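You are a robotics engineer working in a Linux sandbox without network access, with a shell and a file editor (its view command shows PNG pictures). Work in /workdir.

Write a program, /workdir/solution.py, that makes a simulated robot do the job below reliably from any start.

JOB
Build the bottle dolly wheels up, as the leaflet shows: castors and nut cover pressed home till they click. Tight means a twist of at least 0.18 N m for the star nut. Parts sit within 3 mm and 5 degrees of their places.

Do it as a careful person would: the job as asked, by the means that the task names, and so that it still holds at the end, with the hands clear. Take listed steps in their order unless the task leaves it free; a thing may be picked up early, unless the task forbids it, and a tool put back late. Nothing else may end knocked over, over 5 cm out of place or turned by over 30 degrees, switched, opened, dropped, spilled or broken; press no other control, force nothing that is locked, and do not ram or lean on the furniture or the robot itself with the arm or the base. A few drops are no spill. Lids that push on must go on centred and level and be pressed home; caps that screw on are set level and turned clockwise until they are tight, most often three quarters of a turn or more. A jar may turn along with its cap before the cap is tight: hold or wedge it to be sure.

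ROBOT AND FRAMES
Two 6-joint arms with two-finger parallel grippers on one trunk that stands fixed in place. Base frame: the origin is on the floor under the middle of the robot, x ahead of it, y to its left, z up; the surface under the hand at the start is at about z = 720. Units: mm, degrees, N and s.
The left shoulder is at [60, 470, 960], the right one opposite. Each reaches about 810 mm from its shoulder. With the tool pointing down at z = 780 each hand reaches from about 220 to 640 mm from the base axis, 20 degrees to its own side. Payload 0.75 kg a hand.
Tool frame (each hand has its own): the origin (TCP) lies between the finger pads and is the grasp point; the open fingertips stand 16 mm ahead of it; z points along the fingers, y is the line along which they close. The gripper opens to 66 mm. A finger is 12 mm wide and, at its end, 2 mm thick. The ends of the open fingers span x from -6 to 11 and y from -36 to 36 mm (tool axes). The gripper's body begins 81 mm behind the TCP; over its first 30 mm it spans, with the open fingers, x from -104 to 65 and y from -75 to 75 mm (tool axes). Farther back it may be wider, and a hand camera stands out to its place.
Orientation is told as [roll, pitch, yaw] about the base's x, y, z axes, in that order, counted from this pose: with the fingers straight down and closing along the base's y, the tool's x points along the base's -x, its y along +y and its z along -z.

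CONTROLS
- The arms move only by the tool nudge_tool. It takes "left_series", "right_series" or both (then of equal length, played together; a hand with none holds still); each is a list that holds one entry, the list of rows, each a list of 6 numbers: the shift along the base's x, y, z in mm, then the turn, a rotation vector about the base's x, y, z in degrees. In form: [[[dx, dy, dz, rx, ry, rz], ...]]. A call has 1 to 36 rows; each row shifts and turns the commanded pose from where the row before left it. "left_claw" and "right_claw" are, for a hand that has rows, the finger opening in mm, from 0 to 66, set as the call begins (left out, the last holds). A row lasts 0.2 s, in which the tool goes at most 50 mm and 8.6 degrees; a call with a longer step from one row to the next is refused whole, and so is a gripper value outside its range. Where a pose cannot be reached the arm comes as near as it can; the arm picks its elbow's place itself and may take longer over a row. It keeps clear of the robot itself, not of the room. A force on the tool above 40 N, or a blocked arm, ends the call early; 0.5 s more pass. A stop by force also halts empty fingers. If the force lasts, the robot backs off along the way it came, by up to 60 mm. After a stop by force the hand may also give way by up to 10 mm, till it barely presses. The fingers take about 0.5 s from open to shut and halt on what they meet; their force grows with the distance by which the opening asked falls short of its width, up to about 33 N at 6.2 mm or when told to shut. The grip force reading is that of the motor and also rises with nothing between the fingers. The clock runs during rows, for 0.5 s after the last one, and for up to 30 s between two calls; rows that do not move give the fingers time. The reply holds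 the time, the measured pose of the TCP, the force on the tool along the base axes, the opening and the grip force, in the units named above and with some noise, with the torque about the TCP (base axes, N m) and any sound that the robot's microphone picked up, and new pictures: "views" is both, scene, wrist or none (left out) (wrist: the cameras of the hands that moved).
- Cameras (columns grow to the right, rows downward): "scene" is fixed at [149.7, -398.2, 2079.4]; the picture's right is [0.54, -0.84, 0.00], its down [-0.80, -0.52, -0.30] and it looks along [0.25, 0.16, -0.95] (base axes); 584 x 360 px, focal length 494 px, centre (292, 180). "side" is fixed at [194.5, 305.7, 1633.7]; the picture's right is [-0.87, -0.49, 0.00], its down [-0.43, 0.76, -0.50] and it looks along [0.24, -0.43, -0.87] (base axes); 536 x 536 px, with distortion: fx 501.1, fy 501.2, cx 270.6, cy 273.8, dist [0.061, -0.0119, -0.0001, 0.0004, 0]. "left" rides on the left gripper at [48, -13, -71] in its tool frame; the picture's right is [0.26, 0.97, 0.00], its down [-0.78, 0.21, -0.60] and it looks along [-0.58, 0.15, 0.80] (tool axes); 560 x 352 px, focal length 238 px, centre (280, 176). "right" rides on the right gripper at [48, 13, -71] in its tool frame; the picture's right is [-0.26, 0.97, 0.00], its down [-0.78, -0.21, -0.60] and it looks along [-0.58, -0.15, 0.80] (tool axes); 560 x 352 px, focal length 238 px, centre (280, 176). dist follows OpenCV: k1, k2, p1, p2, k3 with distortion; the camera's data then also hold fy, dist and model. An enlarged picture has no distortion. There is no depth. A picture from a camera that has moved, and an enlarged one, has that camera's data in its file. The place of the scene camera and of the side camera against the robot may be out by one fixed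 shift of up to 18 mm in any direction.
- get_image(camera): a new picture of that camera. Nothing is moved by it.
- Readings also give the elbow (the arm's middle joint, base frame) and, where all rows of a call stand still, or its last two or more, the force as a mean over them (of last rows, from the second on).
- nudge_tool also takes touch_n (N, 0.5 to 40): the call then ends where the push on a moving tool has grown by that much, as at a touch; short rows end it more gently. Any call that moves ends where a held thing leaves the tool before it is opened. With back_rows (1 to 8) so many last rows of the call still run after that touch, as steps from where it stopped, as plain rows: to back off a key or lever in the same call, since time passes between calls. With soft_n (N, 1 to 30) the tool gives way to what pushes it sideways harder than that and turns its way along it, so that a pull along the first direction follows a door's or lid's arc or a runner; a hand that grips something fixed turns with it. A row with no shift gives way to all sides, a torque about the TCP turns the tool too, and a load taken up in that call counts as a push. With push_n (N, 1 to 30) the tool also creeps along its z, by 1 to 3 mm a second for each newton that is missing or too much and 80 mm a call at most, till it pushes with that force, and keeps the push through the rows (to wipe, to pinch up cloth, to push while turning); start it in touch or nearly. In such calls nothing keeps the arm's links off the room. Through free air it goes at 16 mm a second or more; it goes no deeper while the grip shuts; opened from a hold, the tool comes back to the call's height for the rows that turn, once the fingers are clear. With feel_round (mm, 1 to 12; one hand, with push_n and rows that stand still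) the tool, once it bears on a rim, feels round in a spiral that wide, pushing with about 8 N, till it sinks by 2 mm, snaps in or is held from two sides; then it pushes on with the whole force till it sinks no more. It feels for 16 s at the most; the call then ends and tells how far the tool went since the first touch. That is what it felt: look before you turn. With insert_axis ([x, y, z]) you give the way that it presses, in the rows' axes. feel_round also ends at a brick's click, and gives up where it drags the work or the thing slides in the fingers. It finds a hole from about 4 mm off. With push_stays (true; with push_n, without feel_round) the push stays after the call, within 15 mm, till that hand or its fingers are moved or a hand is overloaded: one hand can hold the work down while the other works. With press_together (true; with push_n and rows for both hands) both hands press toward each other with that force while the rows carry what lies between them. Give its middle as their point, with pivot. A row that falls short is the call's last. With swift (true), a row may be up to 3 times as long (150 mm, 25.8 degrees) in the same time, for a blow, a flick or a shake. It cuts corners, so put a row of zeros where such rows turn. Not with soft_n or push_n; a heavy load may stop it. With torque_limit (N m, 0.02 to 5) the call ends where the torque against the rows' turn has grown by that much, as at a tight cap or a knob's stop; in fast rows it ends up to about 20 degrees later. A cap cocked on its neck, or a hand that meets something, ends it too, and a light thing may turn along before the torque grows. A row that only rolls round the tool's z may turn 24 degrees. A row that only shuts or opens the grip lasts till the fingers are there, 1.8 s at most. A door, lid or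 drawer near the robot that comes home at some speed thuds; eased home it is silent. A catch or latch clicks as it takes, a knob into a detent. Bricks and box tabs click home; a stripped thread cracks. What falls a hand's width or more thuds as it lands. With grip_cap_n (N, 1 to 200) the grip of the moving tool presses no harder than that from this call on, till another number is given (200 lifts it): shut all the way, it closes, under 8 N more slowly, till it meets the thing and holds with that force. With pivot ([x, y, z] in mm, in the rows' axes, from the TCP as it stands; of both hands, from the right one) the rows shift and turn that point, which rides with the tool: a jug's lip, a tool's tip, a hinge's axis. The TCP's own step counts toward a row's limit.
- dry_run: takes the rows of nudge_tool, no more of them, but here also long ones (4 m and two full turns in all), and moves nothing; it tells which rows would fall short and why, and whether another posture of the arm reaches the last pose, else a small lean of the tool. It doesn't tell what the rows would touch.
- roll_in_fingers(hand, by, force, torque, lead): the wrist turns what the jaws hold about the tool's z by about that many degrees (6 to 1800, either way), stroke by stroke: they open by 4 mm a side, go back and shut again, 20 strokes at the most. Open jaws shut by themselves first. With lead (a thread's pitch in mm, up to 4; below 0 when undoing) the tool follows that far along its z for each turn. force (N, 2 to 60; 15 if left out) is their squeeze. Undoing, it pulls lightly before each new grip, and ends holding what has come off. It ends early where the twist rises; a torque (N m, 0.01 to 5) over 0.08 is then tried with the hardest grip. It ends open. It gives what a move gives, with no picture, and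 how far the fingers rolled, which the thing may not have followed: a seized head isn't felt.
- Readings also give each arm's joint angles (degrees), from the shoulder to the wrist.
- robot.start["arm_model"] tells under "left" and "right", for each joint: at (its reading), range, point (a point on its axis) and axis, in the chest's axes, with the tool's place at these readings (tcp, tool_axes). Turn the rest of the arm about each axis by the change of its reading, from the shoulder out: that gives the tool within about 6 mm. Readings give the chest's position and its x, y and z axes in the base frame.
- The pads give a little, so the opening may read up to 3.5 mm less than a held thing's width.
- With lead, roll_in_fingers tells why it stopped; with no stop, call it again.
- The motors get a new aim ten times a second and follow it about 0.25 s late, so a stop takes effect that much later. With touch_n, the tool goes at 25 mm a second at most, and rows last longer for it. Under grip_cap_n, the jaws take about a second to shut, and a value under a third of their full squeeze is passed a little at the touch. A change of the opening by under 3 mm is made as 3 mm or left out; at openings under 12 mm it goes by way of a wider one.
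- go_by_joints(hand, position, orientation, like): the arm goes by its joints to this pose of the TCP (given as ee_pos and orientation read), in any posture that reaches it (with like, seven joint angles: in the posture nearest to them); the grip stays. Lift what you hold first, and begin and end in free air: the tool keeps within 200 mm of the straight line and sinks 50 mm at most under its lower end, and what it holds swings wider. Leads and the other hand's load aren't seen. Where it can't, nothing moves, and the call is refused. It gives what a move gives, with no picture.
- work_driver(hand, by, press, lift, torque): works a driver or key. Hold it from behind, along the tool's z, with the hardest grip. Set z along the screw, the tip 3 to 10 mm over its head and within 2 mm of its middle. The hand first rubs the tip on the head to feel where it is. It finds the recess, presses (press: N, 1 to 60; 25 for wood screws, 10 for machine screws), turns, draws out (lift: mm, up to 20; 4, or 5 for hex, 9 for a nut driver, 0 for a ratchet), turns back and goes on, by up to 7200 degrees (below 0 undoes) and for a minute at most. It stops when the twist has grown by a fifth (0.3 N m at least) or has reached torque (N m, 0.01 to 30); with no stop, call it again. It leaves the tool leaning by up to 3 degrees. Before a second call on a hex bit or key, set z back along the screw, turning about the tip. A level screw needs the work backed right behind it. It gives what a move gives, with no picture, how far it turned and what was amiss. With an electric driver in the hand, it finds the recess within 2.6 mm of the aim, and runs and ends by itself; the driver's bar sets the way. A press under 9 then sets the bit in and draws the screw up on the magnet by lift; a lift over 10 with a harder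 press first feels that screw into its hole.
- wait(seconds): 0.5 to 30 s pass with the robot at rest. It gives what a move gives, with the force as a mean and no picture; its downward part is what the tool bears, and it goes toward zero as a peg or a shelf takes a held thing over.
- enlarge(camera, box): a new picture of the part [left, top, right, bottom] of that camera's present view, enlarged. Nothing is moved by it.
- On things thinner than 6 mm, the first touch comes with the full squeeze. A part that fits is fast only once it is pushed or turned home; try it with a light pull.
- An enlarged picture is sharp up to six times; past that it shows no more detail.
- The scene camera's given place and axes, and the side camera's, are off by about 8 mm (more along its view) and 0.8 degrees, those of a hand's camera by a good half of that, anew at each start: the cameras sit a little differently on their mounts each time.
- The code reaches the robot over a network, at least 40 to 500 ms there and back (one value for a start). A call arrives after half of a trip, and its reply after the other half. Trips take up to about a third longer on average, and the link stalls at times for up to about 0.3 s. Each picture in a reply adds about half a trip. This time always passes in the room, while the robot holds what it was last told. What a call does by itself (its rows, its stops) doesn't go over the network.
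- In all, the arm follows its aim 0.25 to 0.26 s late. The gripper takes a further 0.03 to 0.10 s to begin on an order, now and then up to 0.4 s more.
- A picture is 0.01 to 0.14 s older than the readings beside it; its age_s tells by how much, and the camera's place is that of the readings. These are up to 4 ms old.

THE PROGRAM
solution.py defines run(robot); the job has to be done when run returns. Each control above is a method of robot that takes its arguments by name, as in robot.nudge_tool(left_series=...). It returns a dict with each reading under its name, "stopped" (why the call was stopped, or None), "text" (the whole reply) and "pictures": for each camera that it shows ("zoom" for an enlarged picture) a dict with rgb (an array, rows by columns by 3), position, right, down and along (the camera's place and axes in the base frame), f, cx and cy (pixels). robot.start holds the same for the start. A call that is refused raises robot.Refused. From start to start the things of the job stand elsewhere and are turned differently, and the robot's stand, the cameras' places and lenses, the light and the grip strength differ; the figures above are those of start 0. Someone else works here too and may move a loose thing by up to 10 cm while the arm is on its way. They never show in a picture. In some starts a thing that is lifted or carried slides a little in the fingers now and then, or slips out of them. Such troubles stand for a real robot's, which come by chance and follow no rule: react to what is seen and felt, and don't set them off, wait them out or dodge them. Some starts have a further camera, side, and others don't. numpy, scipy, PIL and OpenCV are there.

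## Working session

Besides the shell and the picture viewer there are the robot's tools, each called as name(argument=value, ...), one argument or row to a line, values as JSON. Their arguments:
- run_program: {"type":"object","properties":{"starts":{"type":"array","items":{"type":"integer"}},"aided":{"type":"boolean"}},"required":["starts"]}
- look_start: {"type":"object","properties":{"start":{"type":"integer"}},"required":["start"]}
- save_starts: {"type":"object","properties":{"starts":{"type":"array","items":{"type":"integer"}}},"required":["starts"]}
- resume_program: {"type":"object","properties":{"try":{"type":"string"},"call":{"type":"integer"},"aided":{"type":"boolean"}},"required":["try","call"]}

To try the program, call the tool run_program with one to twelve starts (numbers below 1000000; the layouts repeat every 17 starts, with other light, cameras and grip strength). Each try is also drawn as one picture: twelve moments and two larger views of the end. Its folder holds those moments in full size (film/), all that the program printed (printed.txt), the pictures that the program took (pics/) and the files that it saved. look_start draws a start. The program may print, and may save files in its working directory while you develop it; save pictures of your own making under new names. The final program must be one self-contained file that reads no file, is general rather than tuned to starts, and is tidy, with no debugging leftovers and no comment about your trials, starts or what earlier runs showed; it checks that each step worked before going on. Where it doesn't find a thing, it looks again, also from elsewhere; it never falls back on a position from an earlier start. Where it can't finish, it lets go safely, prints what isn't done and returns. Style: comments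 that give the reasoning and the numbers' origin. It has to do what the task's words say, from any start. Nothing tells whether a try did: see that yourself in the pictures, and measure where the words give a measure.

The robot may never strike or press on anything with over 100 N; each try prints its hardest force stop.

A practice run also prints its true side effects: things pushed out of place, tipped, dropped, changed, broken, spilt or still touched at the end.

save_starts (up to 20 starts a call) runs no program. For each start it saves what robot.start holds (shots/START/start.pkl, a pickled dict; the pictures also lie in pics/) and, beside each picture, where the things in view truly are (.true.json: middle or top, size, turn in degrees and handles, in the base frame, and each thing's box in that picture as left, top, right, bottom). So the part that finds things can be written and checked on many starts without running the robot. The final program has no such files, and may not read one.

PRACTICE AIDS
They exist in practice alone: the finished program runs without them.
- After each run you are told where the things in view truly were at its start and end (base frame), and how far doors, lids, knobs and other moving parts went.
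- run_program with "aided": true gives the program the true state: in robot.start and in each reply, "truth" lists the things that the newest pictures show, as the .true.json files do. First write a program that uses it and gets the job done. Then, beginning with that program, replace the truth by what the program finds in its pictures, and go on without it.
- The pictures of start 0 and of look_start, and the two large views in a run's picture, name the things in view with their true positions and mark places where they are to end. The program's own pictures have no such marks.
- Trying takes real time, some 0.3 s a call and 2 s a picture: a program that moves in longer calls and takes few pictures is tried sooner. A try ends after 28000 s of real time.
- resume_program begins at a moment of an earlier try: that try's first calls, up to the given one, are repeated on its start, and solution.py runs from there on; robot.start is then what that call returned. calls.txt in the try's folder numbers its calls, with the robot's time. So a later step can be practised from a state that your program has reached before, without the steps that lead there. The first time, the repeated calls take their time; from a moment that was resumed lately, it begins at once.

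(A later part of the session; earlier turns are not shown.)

```bash
cd /workdir && cat src/e_hand.py src/f_bench.py
```

```text
# ---------------------------------------------------------------------------------------------
# The arms. Link lengths and joint ranges are those of robot.start["arm_model"].
# ---------------------------------------------------------------------------------------------

SHOULDERS = {'left': np.array([60.0, 470.0, 960.0]), 'right': np.array([60.0, -470.0, 960.0])}
LENSES = {'left': np.array([48.1, -12.7, -71.0]), 'right': np.array([48.1, 12.7, -71.0])}  # in the tool's frame
UPPER_ARM, FOREARM_LENGTH, HAND_LENGTH = np.array([60.0, 0.0, 300.0]), 300.0, 199.7
# The ranges less a margin, which also keeps the elbow and the wrist from standing straight.
LOWEST, HIGHEST = np.array([-120, -45, 26, -150, 14, -171]), np.array([120, 67, 150, 150, 120, 171])
# How far each joint trails its aim because of friction, as measured in free air.
PLAY = np.array([0.22, 0.6, 0.45, 0.14, 0.12, 0.3])
STIFFNESS = np.array([60, 265, 227, 10, 37, 10])  # N m per radian


class Setback(Exception):
    """A step did not work; it may be worth another attempt."""


class NoGrip(Setback):
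    """A hand cannot get at a thing as it lies."""


class Lost(Setback):
    """A thing has left the fingers, or is not to be seen near its last place."""

    def __init__(self, thing):
        super().__init__(f'lost track of the {thing.kind.name}')
        self.thing = thing


def forearm(side, q):
    """The forearm's pose, with its origin at the wrist."""
    upper = rz(q[..., 0]) @ ry(q[..., 1])
    lower = upper @ ry(q[..., 2])
    return pose(SHOULDERS[side] + upper @ UPPER_ARM + lower[..., 2] * FOREARM_LENGTH, lower)


def forward(side, q):
    wrist = pose(axes=rz(q[..., 3]) @ ry(q[..., 4]) @ rz(q[..., 5]))
    return forearm(side, q) @ wrist @ pose([0, 0, HAND_LENGTH])


def inverse(side, t):
    """The joint angles, elbow up and wrist bent down, for tool poses. Where a pose is too far,
    the elbow comes out straight, which is outside its range."""
    w = t[..., :3, 3] - t[..., :3, 2] * HAND_LENGTH - SHOULDERS[side]
    upper, kink = np.linalg.norm(UPPER_ARM), np.arctan2(UPPER_ARM[0], UPPER_ARM[2])
    cosine = (np.sum(w * w, -1) - upper ** 2 - FOREARM_LENGTH ** 2) / (2 * upper * FOREARM_LENGTH)
    bend = np.arccos(np.clip(cosine, -1, 1))
    pitch = (np.arctan2(np.hypot(w[..., 0], w[..., 1]), w[..., 2])
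             - np.arctan2(FOREARM_LENGTH * np.sin(bend), upper + FOREARM_LENGTH * np.cos(bend)))
    a, b, c = heading(w), np.degrees(pitch - kink), np.degrees(bend + kink)
    m = np.swapaxes(rz(a) @ ry(b + c), -1, -2) @ t[..., :3, :3]
    return np.stack([a, b, c, heading(m[..., 2]), np.degrees(np.arccos(np.clip(m[..., 2, 2], -1, 1))),
                     heading(m[..., 2, :] * [-1, 1, 1])], -1)


def sag(q):
    """How far its own weight bends the shoulder and the elbow, as measured in free air."""
    upper, lower = np.sin(np.radians([q[1] + 11, q[1] + q[2]]))
    return np.array([0, 0.9 * upper + 0.42 * lower, 0.47 * lower, 0, 0, 0])


def bend(side, q, force):
    """How far beyond a posture the joints must aim for the tool to push with a force there."""
    levers = (forward(side, q + 0.01 * np.eye(6)) - forward(side, q))[:, :3, 3] / np.radians(0.01)
    return np.degrees(levers @ force / 1000 / STIFFNESS)


def strain(q):
    """A cost for postures near the ends of the joints' ranges; infinite beyond them."""
    room = np.minimum(q - LOWEST, HIGHEST - q) / [10, 8, 16, 30, 20, 12]
    return np.where((room > 0).all(-1), np.sum(np.clip(1 - room, 0, 1) ** 2, -1), np.inf)


class Hand:
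    """One arm. q is what its joints read; the true angles are q + offsets, and base is a
    shift that makes it agree with the other arm. aim is the posture that its motors were last
    given, from which the next rows are counted."""

    def __init__(self, robot, side):
        self.robot, self.side = robot, side
        self.offsets, self.base, self.calibrated = np.zeros(6), np.zeros(3), False
        # The thing in the fingers, its pose in the tool's frame, its width between them, and the
        # sort of grip.
        self.load, self.hold, self.girth, self.grips = None, None, 0.0, None
        self.clicked = False  # whether a click was heard since it last reached for a thing
        # The readings and the camera's data tell the tool's place up to 1.2 mm apart, by a fixed bias.
        self.lens, self.bias = dict(robot.start['pictures'][side]), np.zeros(3)
        self.take(robot.start)
        self.bias = camera_pose(self.lens)[:3, 3] - place(self.tool, LENSES[side])
        self.take(robot.start)
        self.mount = self.given_mount = inv(self.tool) @ camera_pose(self.lens)
        self.aim, self.opening = self.q - sag(self.q), self.width

    def take(self, reply):
        """Takes over the readings of a reply."""
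        axes = Rotation.from_euler('xyz', reply[self.side + '_orientation'], degrees=True).as_matrix()
        self.read(pose(reply[self.side + '_ee_pos'] + self.bias, axes @ DOWN_AXES))
        self.width = reply[self.side + '_grip_width']
        self.force = np.array(reply[self.side + '_wrist_force'])
        self.moment = np.array(reply[self.side + '_moment'])
        self.stopped = reply.get('stopped')
        self.clicked |= bool(re.search('heard:.*(snap|click)', reply.get('text', '')))

    def read(self, tool):
        self.q = inverse(self.side, tool)
        if self.load:
            self.load.pose = self.tool @ self.hold

    @property
    def tool(self):
        return self.tool_at(self.q)

    def tool_at(self, q):
        return shifted(forward(self.side, q + self.offsets), self.base)

    def joints(self, tool):
        return inverse(self.side, shifted(tool, -self.base)) - self.offsets

    def strain(self, tool):
        q = self.joints(tool)
        return np.where(q[..., 2] + self.offsets[2] > 22, strain(q), np.inf)

    def play(self, aims, rest=0, opening=None, **options):
        """Sends the motors through these aims, then holds still for some rows. Returns whether
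        all rows ran."""
        poses = forward(self.side, np.array([self.aim, *aims]))
        rows = [np.round(offset(b, a, np.zeros(3)), 4).tolist() for a, b in zip(poses, poses[1:])]
        rows += [[0.0] * 6] * rest
        if opening is not None:
            self.opening = options[self.side + '_claw'] = float(np.clip(opening, 0, 66))
        for first in range(0, len(rows), 36):
            self.take(self.robot.nudge_tool(**{self.side + '_series': [rows[first:first + 36]]}, **options))
            if self.stopped:  # the robot then aims at where the hand is
                self.aim = self.q
                return False
        self.aim = np.array([self.aim, *aims])[-1]
        return True

    def in_rows(self, aims, pace):
        """These aims with as many more between them as keep the rows within pace mm, and within
        the 8.6 degrees that a row may turn."""
        rows = [self.aim]
        for aim in aims:
            last = rows[-1]
            for count in itertools.count(1):
                part = np.linspace(last, aim, count + 1)
                poses = forward(self.side, part)
                turns = Rotation.from_matrix(poses[1:, :3, :3] @ np.swapaxes(poses[:-1, :3, :3], 1, 2))
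                if (np.linalg.norm(np.diff(poses[:, :3, 3], axis=0), axis=1).max() <= pace
                        and np.degrees(turns.magnitude().max()) <= min(8.4, 2 + pace / 3)):
                    break
            rows += list(part[1:])
        return rows[1:]

    def follow(self, path, pace=45.0, rest=0, opening=None):
        """Goes through these postures in free air, aiming off by each joint's sag and play."""
        aims, last, lead = [], self.q, np.clip((self.aim + sag(self.q) - self.q) / PLAY, -1, 1)
        for q in path:
            lead = np.clip(lead + (q - last) / 0.15, -1, 1)
            aims.append(q - sag(q) + lead * PLAY)
            last = q
        self.check(self.play(self.in_rows(aims, pace), rest, opening))
        # In free air the true aim is within the play of the reading; this keeps the count honest.
        self.aim = np.clip(self.aim, *(self.q - sag(self.q) + side * 1.3 * PLAY for side in (-1, 1)))

    def check(self, completed):
        if self.load and self.width < self.girth - 6:
            thing, self.load = self.load, None
            raise Lost(thing)
        if not completed:
            raise Setback(f'the {self.side} hand was stopped: {self.stopped}')

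    def straight(self, tool, step=25.0):
        """The postures along a straight line from here to a pose."""
        change = offset(tool, self.tool, np.zeros(3))
        count = int(max(np.linalg.norm(change[:3]) / step, np.linalg.norm(change[3:]) / 7)) + 1
        return [self.joints(moved(self.tool, change * k / count, np.zeros(3))) for k in range(1, count + 1)]

    def shift(self, *steps, pace=8.0, rest=1, **options):
        """Shifts the aim without turning it. Against something, each mm gives about a newton."""
        poses, at = [], forward(self.side, self.aim)
        for step in steps:
            count = int(np.linalg.norm(step) / pace) + 1
            poses += [shifted(at, np.multiply(step, k / count)) for k in range(1, count + 1)]
            at = poses[-1]
        return self.play(inverse(self.side, np.array(poses)), rest, **options)

    def relax(self):
        """Aims at where the hand is, so that it neither pushes nor jumps when it lets go."""
        self.play(self.in_rows([self.q - sag(self.q)], 8.0), 1)

    def press(self, tools, push, pace=6.0, **options):
        """Goes through poses at which something holds the tool up, pushing down with a force.
        Aiming the tool deeper would also tilt it, as the shoulder gives more than the wrist; so
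        each joint aims ahead by its own share."""
        aims = [q - sag(q) + bend(self.side, q, -push * UP) for q in self.joints(np.array(tools))]
        return self.play(self.in_rows(aims, pace), 2, **options)

    def axes_of_approach(self, tool, way):
        """Sideways, outward from the shoulder, and way itself, bent a little if that spares
        the elbow from dragging."""
        outward = unit(forearm(self.side, self.joints(tool))[:3, 3] - SHOULDERS[self.side])
        if abs(way @ outward) < 0.1:
            way = unit(way - outward * (way @ outward))
        return np.array([unit(np.cross(outward, way)), unit(outward - way * (way @ outward)), way])

    def run_up(self, aim, axes):
        """Backs off and comes up to an aim. The swerve leaves the waist and the elbow free of
        tension, and the straight part takes up the shoulder's play."""
        stops = [shifted(aim, np.dot([swerve, swerve, -back], axes))
                 for back, swerve in ((22, -5), (22, -5), (16, 1.5), (12, 1.5), (8, 0), (4, 0), (0, 0))]
        first, *others = inverse(self.side, np.array(stops))
        self.check(self.play([*self.in_rows([first], 25.0), *others]))

    def line_up(self, tool, way, distance, point=(0, 0, 0), within=0.5):
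        """Gets ready to move a point of the tool into this pose, along way, from a distance.
        Returns the step that then remains.

        Friction lets the hand stop some mm off, and swallows small corrections or even reverses
        them. But the same run-up gives the same miss; so the hand repeats its run-up, aiming off
        by the last miss."""
        axes = self.axes_of_approach(tool, way)
        start = shifted(tool, -axes[2] * distance)
        goal = self.joints(start)
        lead = np.clip((goal - self.joints(shifted(start, -8 * axes[2]))) / PLAY, -1, 1) * PLAY
        aim, gain = forward(self.side, goal - sag(goal) + lead), 1.0
        for attempt in range(8):
            self.run_up(aim, axes)
            miss = offset(start, self.tool, point)
            if attempt < 2 and np.linalg.norm(miss[3:]) > 0.9:  # turns go in steps of over half a degree
                aim = moved(aim, miss, point)
            elif np.all(np.abs(axes[:2] @ miss[:3]) < np.array([1, 1.8]) * within * (1 + attempt / 6)):
                break
            else:  # run-ups scatter by 0.4 mm, so later misses count for less
                aim, gain = shifted(aim, gain * miss[:3]), max(0.4, 0.6 * gain)
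        return axes[2] * (axes[2] @ offset(tool, self.tool, point)[:3])

    def grip(self, opening, **options):
        self.play([], 1, opening, **options)

    def fingers(self, tool=None, opening=None):
        tool, opening = self.tool if tool is None else tool, self.width if opening is None else opening
        return [(finger, tool @ pose([0, side * opening / 2, 0])) for finger, side in zip(FINGERS, (1, -1))]

    def body(self, q):
        return [(PALM, self.tool_at(q)), (FOREARM, shifted(forearm(self.side, q + self.offsets), self.base))]

    def picture(self, points):
        """A picture from this hand's camera, enlarged about these points. Its data tell the
        present pose."""
        data = enlarged(self.robot, self.side, self.lens, self.tool @ self.mount, points)
        self.read(camera_pose(data) @ inv(self.given_mount))
        return Picture(data, self.tool @ self.mount, self.fingers())


def enlarged(robot, name, lens, camera, points):
    """The part of a camera's view that holds these points. Enlarged pictures are free of
    distortion and stay sharp up to six times."""
    size, v = np.array(lens['rgb'].shape[1::-1], float), place(inv(camera), points)
    pixels = np.clip(v[:, :2] / np.maximum(v[:, 2:], 5) * lens['f'] + [lens['cx'], lens['cy']], 0, size)
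    half = size / 2 * np.clip(np.max(np.ptp(pixels, axis=0) / size), 1 / 6, 1)
    middle = np.clip((pixels.min(0) + pixels.max(0)) / 2, half, size - half)
    reply = robot.enlarge(camera=name, box=np.r_[middle - half, middle + half].round(1).tolist())
    return dict(reply['pictures']['zoom'], white=lens.get('white'))


# ---------------------------------------------------------------------------------------------
# The bench: what is known to be where, and moving the hands among it.
# ---------------------------------------------------------------------------------------------

PARKED = {'left': np.array([40.0, -25, 115, 0, 80, 0]), 'right': np.array([-40.0, -25, 115, 0, 80, 0])}
ROOM = 20.0  # kept free in travel, where the hand lags and cuts corners


class Thing:
    def __init__(self, kind, where):
        self.kind, self.shape, self.pose = kind, kind.shape, where
        self.source = where  # from where it was last picked up

    @property
    def centre(self):
        return place(self.pose, self.shape.centre)

    @property
    def tilt(self):
        return angle_between(self.pose[:3, 2], UP)

    def surround(self, reach):
        """Points that span the thing and this much round it."""
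        corners = box((-reach, reach), (-reach, reach), (0,))
        return (place(self.pose, self.shape.hull)[:, None] + corners).reshape(-1, 3)


def cheapest(costs, count):
    """The indices of the lowest costs, without infinite ones."""
    return np.argsort(costs, None)[:min(count, np.isfinite(costs).sum())]


def travel_time(a, b):
    """Roughly, in seconds: the wrist turns by 42 degrees a second, the big joints by 25."""
    return np.max(np.abs(a - b) / [25, 25, 30, 42, 42, 42], -1)


class Bench:
    def __init__(self, robot):
        self.robot = robot
        self.left, self.right = Hand(robot, 'left'), Hand(robot, 'right')
        self.things = []
        self.wall, self.first_x = None, None  # the leaflet's pose, and how far off the hub was found
        # Until the parts are known, the hands keep above the tallest: a castor in its block.
        self.floor = TABLE + 78

    def other(self, hand):
        return self.left if hand is self.right else self.right

    def all(self, kind):
        return [thing for thing in self.things if thing.kind is kind]

    def obstacles(self, hand, ignore=()):
        other = self.other(hand)
        fixed = [(ROBOT_DECK, pose())] + ([] if self.wall is None else [(WALL, self.wall)])
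        return ([(t.shape, t.pose) for t in self.things if t is not hand.load and t not in ignore]
                + fixed + other.fingers() + other.body(other.q))

    def gap(self, parts, obstacles, limit=ROOM):
        """The least distance of these (shape, pose) pairs from the table and the obstacles."""
        points = np.vstack([place(where, shape.skin) for shape, where in parts])
        limit = min(limit, points[:, 2].min() - self.floor)
        for shape, where in obstacles:
            if any(np.linalg.norm(place(at, part.centre) - place(where, shape.centre))
                   < part.radius + shape.radius + limit for part, at in parts):
                limit = shape.distance(place(inv(where), points), limit)
        return limit

    def room(self, hand, q, opening=None, ignore=(), loaded=True):
        tool = hand.tool_at(q)
        parts = hand.fingers(tool, opening) + hand.body(q)
        if loaded and hand.load:
            parts.append((hand.load.shape, tool @ hand.hold))
        return self.gap(parts, self.obstacles(hand, ignore))

    def passes(self, hand, stops, opening, room):
        """Whether the way through these postures has so much room, except near its tight ends."""
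        path = np.vstack([np.linspace(a, b, int(travel_time(a, b) * 10) + 2)[1:] for a, b in zip(stops, stops[1:])])
        tips = hand.tool_at(path)[:, :3, 3]
        needed = np.full(len(path), room - 0.1)
        for end in (stops[0], stops[-1]):
            away = np.linalg.norm(tips - hand.tool_at(end)[:3, 3], axis=1)
            needed = np.minimum(needed, self.room(hand, end, opening) - 2 + away * room / 100)
        return all(self.room(hand, q, opening) >= least for q, least in zip(path, needed))

    def detours(self, hand, goal):
        def raised(q, height, ahead=0):
            tool = hand.tool_at(q)
            inward = unit((SHOULDERS[hand.side] - tool[:3, 3]) * [1, 1, 0])
            ways = [shifted(tool, height * (UP + share * inward) + [ahead, 0, 0]) for share in (0, 0.3, 0.7)]
            return [hand.joints(way) for way in ways if np.isfinite(hand.strain(way))][:1]

        yield []
        for height, ahead in ((30, 0), (70, 0), (30, 40), (130, 0), (90, 70), (200, 0)):
            up, down = raised(hand.q, height, ahead), raised(goal, height, ahead)
            yield from (up, down, up + down)
        yield raised(hand.q, 100) + [PARKED[hand.side]] + raised(goal, 100)

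    def go(self, hand, goal, rest=0, opening=None):
        """Takes a hand to a posture by the shortest way that is free; slowly, if it is tight."""
        widest = max(hand.width, opening or 0)
        for room, pace in ((ROOM, 45), (ROOM / 3, 15)):
            for stops in self.detours(hand, goal):
                if self.passes(hand, [hand.q, *stops, goal], widest, room):
                    return hand.follow([*stops, goal], pace, rest, opening)
        raise Setback(f'the {hand.side} hand has no free way')

    def park(self, *hands):
        for hand in hands:
            if travel_time(hand.q, PARKED[hand.side]) > 0.2:
                self.go(hand, PARKED[hand.side])
```

```bash
cd /workdir && cat src/j_dolly.py src/g_look.py
```

```text
# ---------------------------------------------------------------------------------------------
# The dolly as far as it is built: where it stands, and bringing parts to their seats on it.
# ---------------------------------------------------------------------------------------------

class Seat:
    """A place for a part: its pose on the member that bears it, and the point of the part that has
    to find the way in. That point first touches at the height mouth above its place; it is known
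    to be in when it is lower than entered and less than slack aside."""

    def __init__(self, kind, bearer, at, mouth, entered, slack=4.0, point=(0, 0, 0)):
        self.kind, self.bearer, self.at, self.point = kind, bearer, at, np.array(point)
        self.mouth, self.entered, self.slack = mouth, entered, slack
        self.part = None


class Builder(Handler):
    def __init__(self, robot):
        super().__init__(robot)
        self.hub = Thing(HUB, pose())
        self.members = [self.hub]  # with poses in the dolly's frame

    @property
    def dolly(self):
        return next(thing for thing in self.things if thing.kind.name in ('hub', 'dolly'))

    def mounted(self, kind):
        return [member for member in self.members if member.kind is kind]

    def target(self, seat, like=None):
        """A seat's pose; for a part that may be turned anyhow, with the turn of like."""
        where = self.dolly.pose @ seat.bearer.pose @ seat.at
        return where if like is None or seat.kind.repeats == 1 else nearest_turn(where, like, 0)

    def rebuild(self):
        dolly = self.dolly
        dolly.kind = assembly([(member.kind, member.pose) for member in self.members])
        dolly.shape = dolly.kind.shape

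    def misfit(self, thing, seat):
        """The shift and turn by which a part is off a seat."""
        return offset(thing.pose, self.target(seat, thing.pose), seat.point)

    def engaged(self, thing, seat):
        off = self.misfit(thing, seat)
        return np.linalg.norm(off[:2]) < seat.slack and -4 < off[2] < seat.entered and np.linalg.norm(off[3:5]) < 15

    def seated(self, thing, seat):
        """The task allows 3 mm and 5 degrees."""
        off = offset(thing.pose, self.target(seat, thing.pose), thing.shape.centre)
        return np.linalg.norm(off[:2]) < 3 and abs(off[2]) < 3 and np.linalg.norm(off[3:]) < 4.5

    def track(self, hand, seat):
        """Refits the dolly in a picture of a seat's surroundings, and then by itself the member
        that bears the seat, as each has some play. Returns the dolly's sighting. The end of one
        arm is enough to follow a dolly that has stayed put, but not one that has turned."""
        dolly, reach = self.dolly, 50 + seat.kind.shape.radius
        picture = hand.picture(place(self.target(seat), seat.point) + box((-reach, reach), (-reach, reach), (0,)))
        picture = picture.behind(self.in_the_way(picture, dolly.centre, dolly.shape.radius, dolly))
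        level = pose([*dolly.pose[:2, 3], TABLE], rz(heading(dolly.pose[:3, 0])))
        whole = fit(picture, dolly.shape, dolly.pose, (3, 3, 1, 0.1, 0.1, 0.4), level, 2.5)
        # Pressing may have shifted it by some mm, and screwing turned it.
        steps = [(*shift, 0, 0, 0, 0) for radius in (4, 9) for shift in circle(radius, step=180 / radius + 15)[1:]]
        steps += [(0, 0, 0, 0, 0, turn) for turn in (-4, 4, -9, 9, -15, 15)]
        for step in steps:
            if whole.weakest > 0.6 or whole.seen < GLIMPSE / 2:
                break
            spread = (6, 6, 1, 0.1, 0.1, 1.5 + abs(step[5]))
            sighting = fit(picture, dolly.shape, moved(dolly.pose, np.array(step), np.zeros(3)), spread, level, 3.5)
            whole = max(whole, sighting, key=lambda s: s.score * (s.seen > whole.seen / 2))
        if convincing(whole, GLIMPSE):
            dolly.pose = whole.pose
            self.refit(picture, seat.bearer)
        return whole

    def sight(self, hand, seat):
        """Brings the dolly's pose up to date, however far it has moved within the picture."""
        return (convincing(self.track(hand, seat), GLIMPSE)
                or self.locate(hand, self.dolly) and convincing(self.track(hand, seat), GLIMPSE))

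    def refit(self, picture, member):
        frame = self.dolly.pose
        view = picture.behind([(m.shape, frame @ m.pose) for m in self.members if m is not member])
        sighting = fit(view, member.shape, frame @ member.pose, (1.5, 1.5, 0.02, 0.02, 0.02, 1), capture=2.5)
        if convincing(sighting):
            member.pose = inv(frame) @ sighting.pose

    def best_spot(self):
        """Where to build: the right hand must reach the middle upright, to press and turn there;
        the dolly must be free to turn; and the nearer to the left hand the better. Other people's
        things may lie beyond the place where the hub was found."""
        spots = box(np.arange(250, 620, 5), np.arange(-220, 150, 5), (TABLE,))
        # The table's edge is not seen, but it is no farther off than the trays' near corners.
        edge = min(place(t.pose, t.shape.hull)[:, 0].min() for t in self.all(TRAY) + self.all(RACK))
        room = np.min([cKDTree(place(t.pose, t.shape.skin)[:, :2]).query(spots[:, :2])[0]
                       for t in self.things if t not in (self.dolly, self.left.load, self.right.load)], 0) - DOLLY_RADIUS
        right, left = (np.linalg.norm((spots - SHOULDERS[side])[:, :2], axis=1) for side in ('right', 'left'))
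        front = max(edge - 10, 235) + ARM_RADIUS + SOCKET_X
        shortfalls = [22 - room, right - 555, front - spots[:, 0], spots[:, 0] - max(self.first_x, front) - 15]
        return spots[np.argmin(left + sum(np.maximum(s, 0) ** 2 for s in shortfalls) / 4)]

    def slide(self, hand, goal):
        """With the fingers on the dolly, slides and turns it on the table. They bear down a little,
        so as not to lift an arm off its peg."""
        dolly = self.dolly
        start, grip = dolly.pose, inv(dolly.pose) @ hand.tool
        change = offset(goal, start, np.zeros(3)) * [1, 1, 0, 0, 0, 1]
        count = int(max(np.linalg.norm(change[:3]) / 10, abs(change[5]) / 5)) + 1
        hand.follow([hand.joints(shifted(moved(start, change * k / count, np.zeros(3)), -2 * UP) @ grip)
                     for k in range(1, count + 1)], pace=12, rest=1)
        dolly.pose = moved(start, offset(hand.tool @ inv(grip), start, np.zeros(3)) * [1, 1, 0, 0, 0, 1], np.zeros(3))

    def vantages(self, hand, seat, tool):
        """Postures near a tool pose from which the camera sees a seat past the load."""
        bearer = self.dolly.pose @ seat.bearer.pose
        marks = place(bearer, thinned(seat.bearer.shape.points, 150))
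        weights = 1 / (30 + np.linalg.norm(marks - place(self.target(seat), seat.point), axis=1))
        options = []
        for radius, angle, height in itertools.product((35, 60, 85, 115), range(0, 360, 30), (0, 30, 60)):
            there = shifted(tool, rz(angle) @ [radius, 0, height])
            if np.isfinite(hand.strain(there)):
                view = View(hand.lens, there @ hand.mount, hand.fingers(there) + [(hand.load.shape, there @ hand.hold)])
                seen = np.average(view.shows(marks), weights=weights)
                options.append(((radius + height) / 600 - seen + 0.2 * hand.strain(there), hand.joints(there)))
        return (q for _, q in sorted(options, key=lambda option: option[0]) if self.room(hand, q) > 8)

    def take_aim(self, hand, seat, target):
        """Looks at the seat from beside it, and at the load."""
        over = shifted(target, (seat.mouth + 30) * UP) @ inv(hand.hold)
        for q in itertools.islice(self.vantages(hand, seat, over), 0, 9, 4):
            self.go(hand, q, 2)
            held = self.measure_hold(hand)
            if self.sight(hand, seat) and held:
                return
        raise Lost(self.dolly) if held else Setback(f'the {seat.kind.name} is not to be seen in the fingers')

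    def hover(self, hand, seat, target, aside):
        """Brings the load 3 mm over its seat's mouth, and aside of it by so much outward from the
        shoulder and to the left. Looks from there correct the aim. Returns the step down to the mouth."""
        outward = unit((target[:3, 3] - SHOULDERS[hand.side]) * [1, 1, 0])
        bias = aside[0] * outward + aside[1] * np.cross(UP, outward)
        for _ in range(3):
            mouth = shifted(self.target(seat, target), seat.mouth * UP + bias) @ inv(hand.hold)
            if np.linalg.norm(mouth[:3, 3] - hand.tool[:3, 3]) > 30:
                self.go(hand, hand.joints(shifted(mouth, 25 * UP)))
            step = hand.line_up(mouth, -UP, 3, place(hand.hold, seat.point))
            self.measure_hold(hand)
            sighting = self.track(hand, seat)
            if sighting.seen > 0.14 and not convincing(sighting, GLIMPSE):
                self.lift(hand, 25)
                raise Lost(self.dolly)
            off = self.misfit(hand.load, seat)[:3] - bias
            if np.linalg.norm(off[:2] - outward[:2] * (off @ outward) / 2) < 0.8:
                break
        return unit(step) * max(off[2] - seat.mouth, 0)

    def enter(self, hand, seat, target, aside):
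        """Lowers the load a little way into its seat, and returns whether it went in. The load may
        tip in the fingers instead, so a look has to tell how far it has got."""
        for step in (self.hover(hand, seat, target, aside) - (seat.mouth - seat.entered + 3.5) * UP, -3 * UP):
            hand.check(hand.shift(step, pace=2.5))
            if hand.clicked:
                return True
            if self.misfit(hand.load, seat)[2] > seat.entered + 1.8:
                break
            self.measure_hold(hand)
            self.track(hand, seat)
            if self.engaged(hand.load, seat):
                return True
        self.lift(hand, 12)
        return False

    def insert(self, hand, seat, target, short=0.5):
        """Gets the load into the mouth of its seat. A hand that is held up slides away from its
        shoulder as its aim sinks on; so it starts a little short."""
        if self.engaged(hand.load, seat):
            return
        for attempt, aside in enumerate(((0, 0), (0, 0), (-0.5, 1), (-0.5, -1), (1.5, 0), (-1.5, 0), (0, 2), (0, -2))):
            if attempt % 4 == 0:
                self.take_aim(hand, seat, target)
            if self.enter(hand, seat, target, np.subtract(aside, (short, 0))):
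                return
        raise Setback(f'the {seat.kind.name} would not go onto its seat')

    def lower(self, hand, seat):
        hand.check(hand.shift(-UP * (self.misfit(hand.load, seat)[2] + 2), pace=4))

    def bear_on(self, hand, seat, grip):
        """With the tool at this pose in its frame, presses a part down ever harder till it clicks,
        or till the fingers have slid past it. About three quarters of the push arrive."""
        start = hand.tool @ inv(grip)
        for push in range(16, 53, 6):
            part = hand.tool @ inv(grip)
            target = self.target(seat, part)
            height = offset(part, target, seat.point)[2]
            if hand.clicked or height < -3 or not hand.press([shifted(target, height * UP) @ grip], push):
                break
        # A push is never quite upright, and the dolly slides along with it.
        self.dolly.pose = shifted(self.dolly.pose, (hand.tool @ inv(grip) - start)[:3, 3] * [1, 1, 0])

    def count_in(self, thing, seat, where):
        seat.part = Thing(thing.kind, inv(self.dolly.pose) @ where)
        self.things.remove(thing)
        self.members.append(seat.part)
        self.rebuild()

    def confirm(self, hand, thing, seat):
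        """Checks by a look that a part that was let go sits on its seat, and counts it in."""
        thing.pose = self.target(seat, thing.pose)
        for fresh_view in (False, True):
            if fresh_view:
                self.view(hand, thing.centre, 110, hand.q)
            if self.locate(hand, thing) and self.sight(hand, seat) and self.seated(thing, seat):
                where = self.target(seat, thing.pose)
                play = offset(thing.pose, where, seat.point) * [0.5, 0.5, 0, 0, 0, 1]
                return self.count_in(thing, seat, moved(where, play, seat.point))
        raise Lost(thing)


# ---------------------------------------------------------------------------------------------
# Looking for things: first with the scene camera, then closely with a hand's.
# ---------------------------------------------------------------------------------------------

# The tool's turns that are tried for a look. What lies ahead on the tool's axis shows between the
# fingertips.
VIEW_AXES = np.array([rz(yaw) @ ry(lean) @ rx(roll) @ DOWN_AXES for yaw in range(-180, 180, 15)
                      for lean in range(-48, 37, 12) for roll in range(-30, 31, 15)])
# Doubts about a pose, along and about the base's axes: of a thing that may lie anyhow, and of one
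# that stands flat.
LOOSE, STANDING = np.array([10, 10, 6, 10, 10, 15.0]), np.array([10, 10, 3, 1, 1, 15.0])
# Squares (x, y, reach) that cover the table as far as the hands can get.
FIELD = [(x, y, 135) for y in (-530, -260, 10, 280) for x in (340, 610)]
# The share of a thing's edges that must be in view to find it, and to follow it from a known pose.
LEAST_SEEN, GLIMPSE = 0.25, 0.02


def convincing(sighting, least_seen=LEAST_SEEN, bar=0.78):
    """Right fits bear out some 75 % of the edges, wrong ones 55 % at the most."""
    return sighting.edges + sighting.colour / 4 > bar and sighting.colour > 0.3 and sighting.seen > least_seen


class Lookout(Bench):
    def __init__(self, robot):
        super().__init__(robot)
        self.lens = dict(robot.start['pictures']['scene'])
        self.scene = camera_pose(self.lens)

    def overhead(self, points):
        """A picture from the scene camera, enlarged about these points."""
        data = enlarged(self.robot, 'scene', self.lens, self.scene, points)
        hands = [part for hand in (self.left, self.right) for part in hand.body(hand.q) + hand.fingers()]
        return Picture(data, self.scene, hands + [(ROBOT_DECK, pose())])

    def in_the_way(self, picture, centre, radius, subject=None):
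        """The known things that may hide some of a ball from the camera, and the other hand."""
        eye = picture.pose[:3, 3]
        farther = max(self.left, self.right, key=lambda hand: np.linalg.norm((hand.tool @ hand.mount)[:3, 3] - eye))
        return [(shape, where) for shape, where in [(t.shape, t.pose) for t in self.things if t is not subject]
                + farther.fingers() + farther.body(farther.q)
                if np.linalg.norm(np.cross(place(where, shape.centre) - centre, unit(eye - centre))) < shape.radius + radius]

    def vacant(self, shape, where, subject=None):
        """Whether a shape could be there, without being in the table or in a known thing."""
        core = place(where, thinned(shape.skin, 200))
        near = [t for t in self.things if t is not subject and t.kind not in (TRAY, RACK)
                and np.linalg.norm(t.centre - place(where, shape.centre)) < t.shape.radius + shape.radius]
        return (core[:, 2].min() > TABLE - 8
                and all(np.mean(t.shape.depth(place(inv(t.pose), core)) > -2) < 0.15 for t in near))

    def explained(self, picture, point):
        """Whether what the picture shows at a point is a known part, before or behind it."""
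        eye = picture.pose[:3, 3]
        beyond = point + 60 * unit(point - eye)
        return any(t.shape.hides(place(inv(t.pose), eye), place(inv(t.pose), [beyond]))[0]
                   for t in self.things if t.kind not in (TRAY, RACK))

    def examine(self, picture, shape, guesses, spread, subject=None, capture=4.0, free=False):
        """The best fit from some guessed poses; with free, of those clear of all other things."""
        def best_of(starts, capture, best):
            for where in starts:
                view = picture.behind(self.in_the_way(picture, place(where, shape.centre), shape.radius, subject))
                sighting = fit(view, shape, where, spread, capture=capture)
                if (sighting.score > best.score and sighting.seen > LEAST_SEEN
                        and (not free or self.vacant(shape, sighting.pose, subject))):
                    best = sighting
            return best

        found = best_of(guesses, capture, Sighting(pose()))
        if shape is CASTOR.shape and found.edges > 0.5:
            # Seen from behind, only a few close and parallel edges tell a castor's turn about its
            # axle. The fit may have caught the wrong ones, which puts it off by steps of 3 degrees.
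            turns = [found.pose @ turned(pose(), (0, turn, 0), AXLE) for turn in (-7, -3.5, 3.5, 7)]
            found = best_of(turns, 0, found)
        return found

    def doubt(self, picture, kind, stances):
        """The scene camera is too far off to tell a thing's height, or a slight tilt."""
        loose = kind is CASTOR or any(s[2, 2] < 0.99 for s in stances)
        distant = [1, 1, 0.1, 1, 1, 1] if loose else [1, 1, 0.1, 0.05, 0.05, 1]
        return (LOOSE if loose else STANDING) * (distant if picture.pose is self.scene else 1)

    def identify(self, picture, thing, reach, stances):
        """Searches round a thing's place for it, in all these stances."""
        shape, spread, guesses = thing.shape, self.doubt(picture, thing.kind, stances), []
        capture = [6, 6, 6, 20, 20, 20 if shape.radius < 50 else 5]  # from how far off a fit gets there
        for _, where in sweep(picture, shape, stances, thing.centre, reach, 3)[:200]:
            apart = (offset(where, guess, shape.centre) for guess in guesses)
            if (len(guesses) < 8 and all(np.linalg.norm(a / capture) > 1 for a in apart)
                    and self.vacant(shape, where, thing)):
                guesses.append(where)
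        best = self.examine(picture, shape, guesses, spread, thing, free=True)
        for _ in range(3 * (spread[3] > 1)):  # a fair fit may lie beside a good one
            if 0.42 < best.edges < 0.68:
                guesses = [moved(best.pose, np.r_[0, 0, 0, turn], shape.centre)
                           for turn in np.vstack([np.eye(3), -np.eye(3)]) * 14]
                best = max(best, self.examine(picture, shape, guesses, spread, thing, free=True),
                           key=lambda s: s.score)
        return best

    def recognise(self, picture, thing, reach, rare):
        """Rare stances come last, as some have so few edges that they fit too easily."""
        best = self.identify(picture, thing, reach, thing.kind.usual)
        if rare and thing.kind.rare and not convincing(best):
            best = max(best, self.identify(picture, thing, reach, thing.kind.rare), key=lambda s: s.score)
        return best

    def spot(self, eye, kind, square, wanted, rare=False):
        """Up to so many new things of a kind in a square (x, y, reach), in pictures from an eye.
        A wide picture only proposes places; a close picture of each decides."""
        centre, reach = np.array([*square[:2], TABLE + 20]), square[2]
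        around = reach + kind.shape.radius
        picture = eye(centre + box((-around, around), (-around, around), (0,)))
        found, tried, stances = [], [], kind.usual + kind.rare * rare
        few = stances if len(stances) < 200 else stances[:24] + stances[24::5]
        for score, where in sweep(picture, kind.shape, few, centre, reach, wanted + 3):
            thing = Thing(kind, where)
            if score < 0.4 or len(found) == wanted or len(tried) == wanted + 4:
                break
            if (thing.centre[0] > 180 and all(np.linalg.norm(thing.centre - t) > 25 for t in tried)
                    and self.vacant(kind.shape, where) and not self.explained(picture, thing.centre)):
                tried.append(thing.centre)
                sighting = self.recognise(eye(thing.surround(30)), thing, 25, rare)
                if convincing(sighting, 0.45):
                    thing.pose = sighting.pose
                    found.append(thing)
                    self.things.append(thing)
        return found

    def locate(self, hand, thing, thorough=False):
        """Corrects a thing's pose from where the hand is, and returns whether it was found. It
        is expected at its last place, but someone may have moved it by up to 10 cm."""
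        kind, picture = thing.kind, hand.picture(thing.surround(15))
        spread = LOOSE if thing.tilt > 5 or kind is CASTOR else STANDING
        best = self.examine(picture, thing.shape, [thing.pose], spread, thing)
        for reach in (20, 110):
            if convincing(best) and not (thorough and reach == 20):
                break
            picture = picture if reach == 20 else hand.picture(thing.surround(reach))
            found = (self.identify(picture, thing, reach, [thing.pose]) if thing is self.other(hand).load
                     else self.recognise(picture, thing, reach, thorough and reach == 20))
            best = max(best, found, key=lambda s: s.score)
        if convincing(best):
            thing.pose = kind.nearest_twin(best.pose, thing.pose)
        return convincing(best)

    def locate_neighbours(self, hand, thing):
        """Corrects the poses of what the fingers have to miss when they go for a thing."""
        picture = hand.picture(thing.surround(70))
        for other in self.things:
            if other is not thing and other.shape.distance(place(inv(other.pose), [thing.centre]), 70) < 70:
                tray = other.kind in (TRAY, RACK)
                view = picture.behind(self.in_the_way(picture, other.centre, other.shape.radius, other))
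                sighting = fit(view, other.shape, other.pose, (3, 3, 1, 0.2, 0.2, 1) if tray else (3,) * 6)
                if convincing(sighting) or tray and sighting.edges > 0.5 and sighting.seen > 0.15:
                    other.pose = sighting.pose

    def inspect(self, hand, thing, thorough=False):
        """Goes to look at a thing, if need be from two sides, and returns whether it was found."""
        first = None
        for _ in range(2):
            self.view(hand, thing.centre, 60 + 0.7 * thing.shape.radius, first)
            if self.locate(hand, thing, thorough):
                self.locate_neighbours(hand, thing)
                return True
            first = hand.q
        return False

    def nearer_hand(self, point):
        return self.left if point[1] > 0 and self.left.calibrated else self.right

    def search(self, kind, wanted, likely):
        """Looks for things of a kind till so many are known: in the likely squares and then all
        over the table, with the scene camera and then with the hands' cameras."""
        everywhere = sorted(FIELD, key=lambda square: np.hypot(*np.subtract(square[:2], likely[0][:2])))
        for squares, by_hand in itertools.product((likely, everywhere), (False, True)):
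            for square in squares:
                missing = wanted - len(self.all(kind))
                if missing <= 0:
                    return
                hand = self.nearer_hand(square)
                if by_hand:
                    self.park(self.other(hand))
                    try:
                        self.view(hand, np.array([*square[:2], TABLE]), 300)
                    except Setback:
                        continue
                else:
                    self.park(self.left, self.right)
                self.spot(hand.picture if by_hand else self.overhead, kind, square, missing, by_hand or squares is everywhere)
        if len(self.all(kind)) < wanted:
            raise Setback(f'a {kind.name} is nowhere in sight')

    def viewpoints(self, hand, point, back):
        """Postures for a look at a point from about back mm ahead of the fingers, the best first:
        steep, unstrained, near at hand, and with nothing in the line of sight."""
        backs = np.repeat([back, 1.5 * back, 2.2 * back], len(VIEW_AXES))
        axes = np.tile(VIEW_AXES, (3, 1, 1))
        # The free view spans 30 degrees, from along the tool's axis to the fingertips.
        aside = LENSES[hand.side][0] - np.tan(np.radians(15)) * (backs - LENSES[hand.side][2])
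        tools = pose(point - backs[:, None] * axes[:, :, 2] - aside[:, None] * axes[:, :, 0], axes)
        postures, eyes = hand.joints(tools), (tools @ hand.mount)[:, :3, 3]
        costs = (hand.strain(tools) + (angle_between(eyes - point, UP) / 25) ** 2
                 + 0.4 * travel_time(postures, hand.q) + 3 * (backs / back - 1))
        for k in cheapest(costs, 300):
            if self.room(hand, postures[k], 66) >= ROOM:
                yield postures[k]

    def view(self, hand, point, back, unlike=None):
        """Takes a hand where it sees a point, from another side than from the posture unlike."""
        for q in self.viewpoints(hand, point, back):
            if unlike is None or angle_between(*((hand.tool_at(p) @ hand.mount)[:3, 3] - point for p in (q, unlike))) > 20:
                return self.go(hand, q, 2, None if hand.load else 66)
        raise Setback(f'the {hand.side} hand cannot get a view')
```

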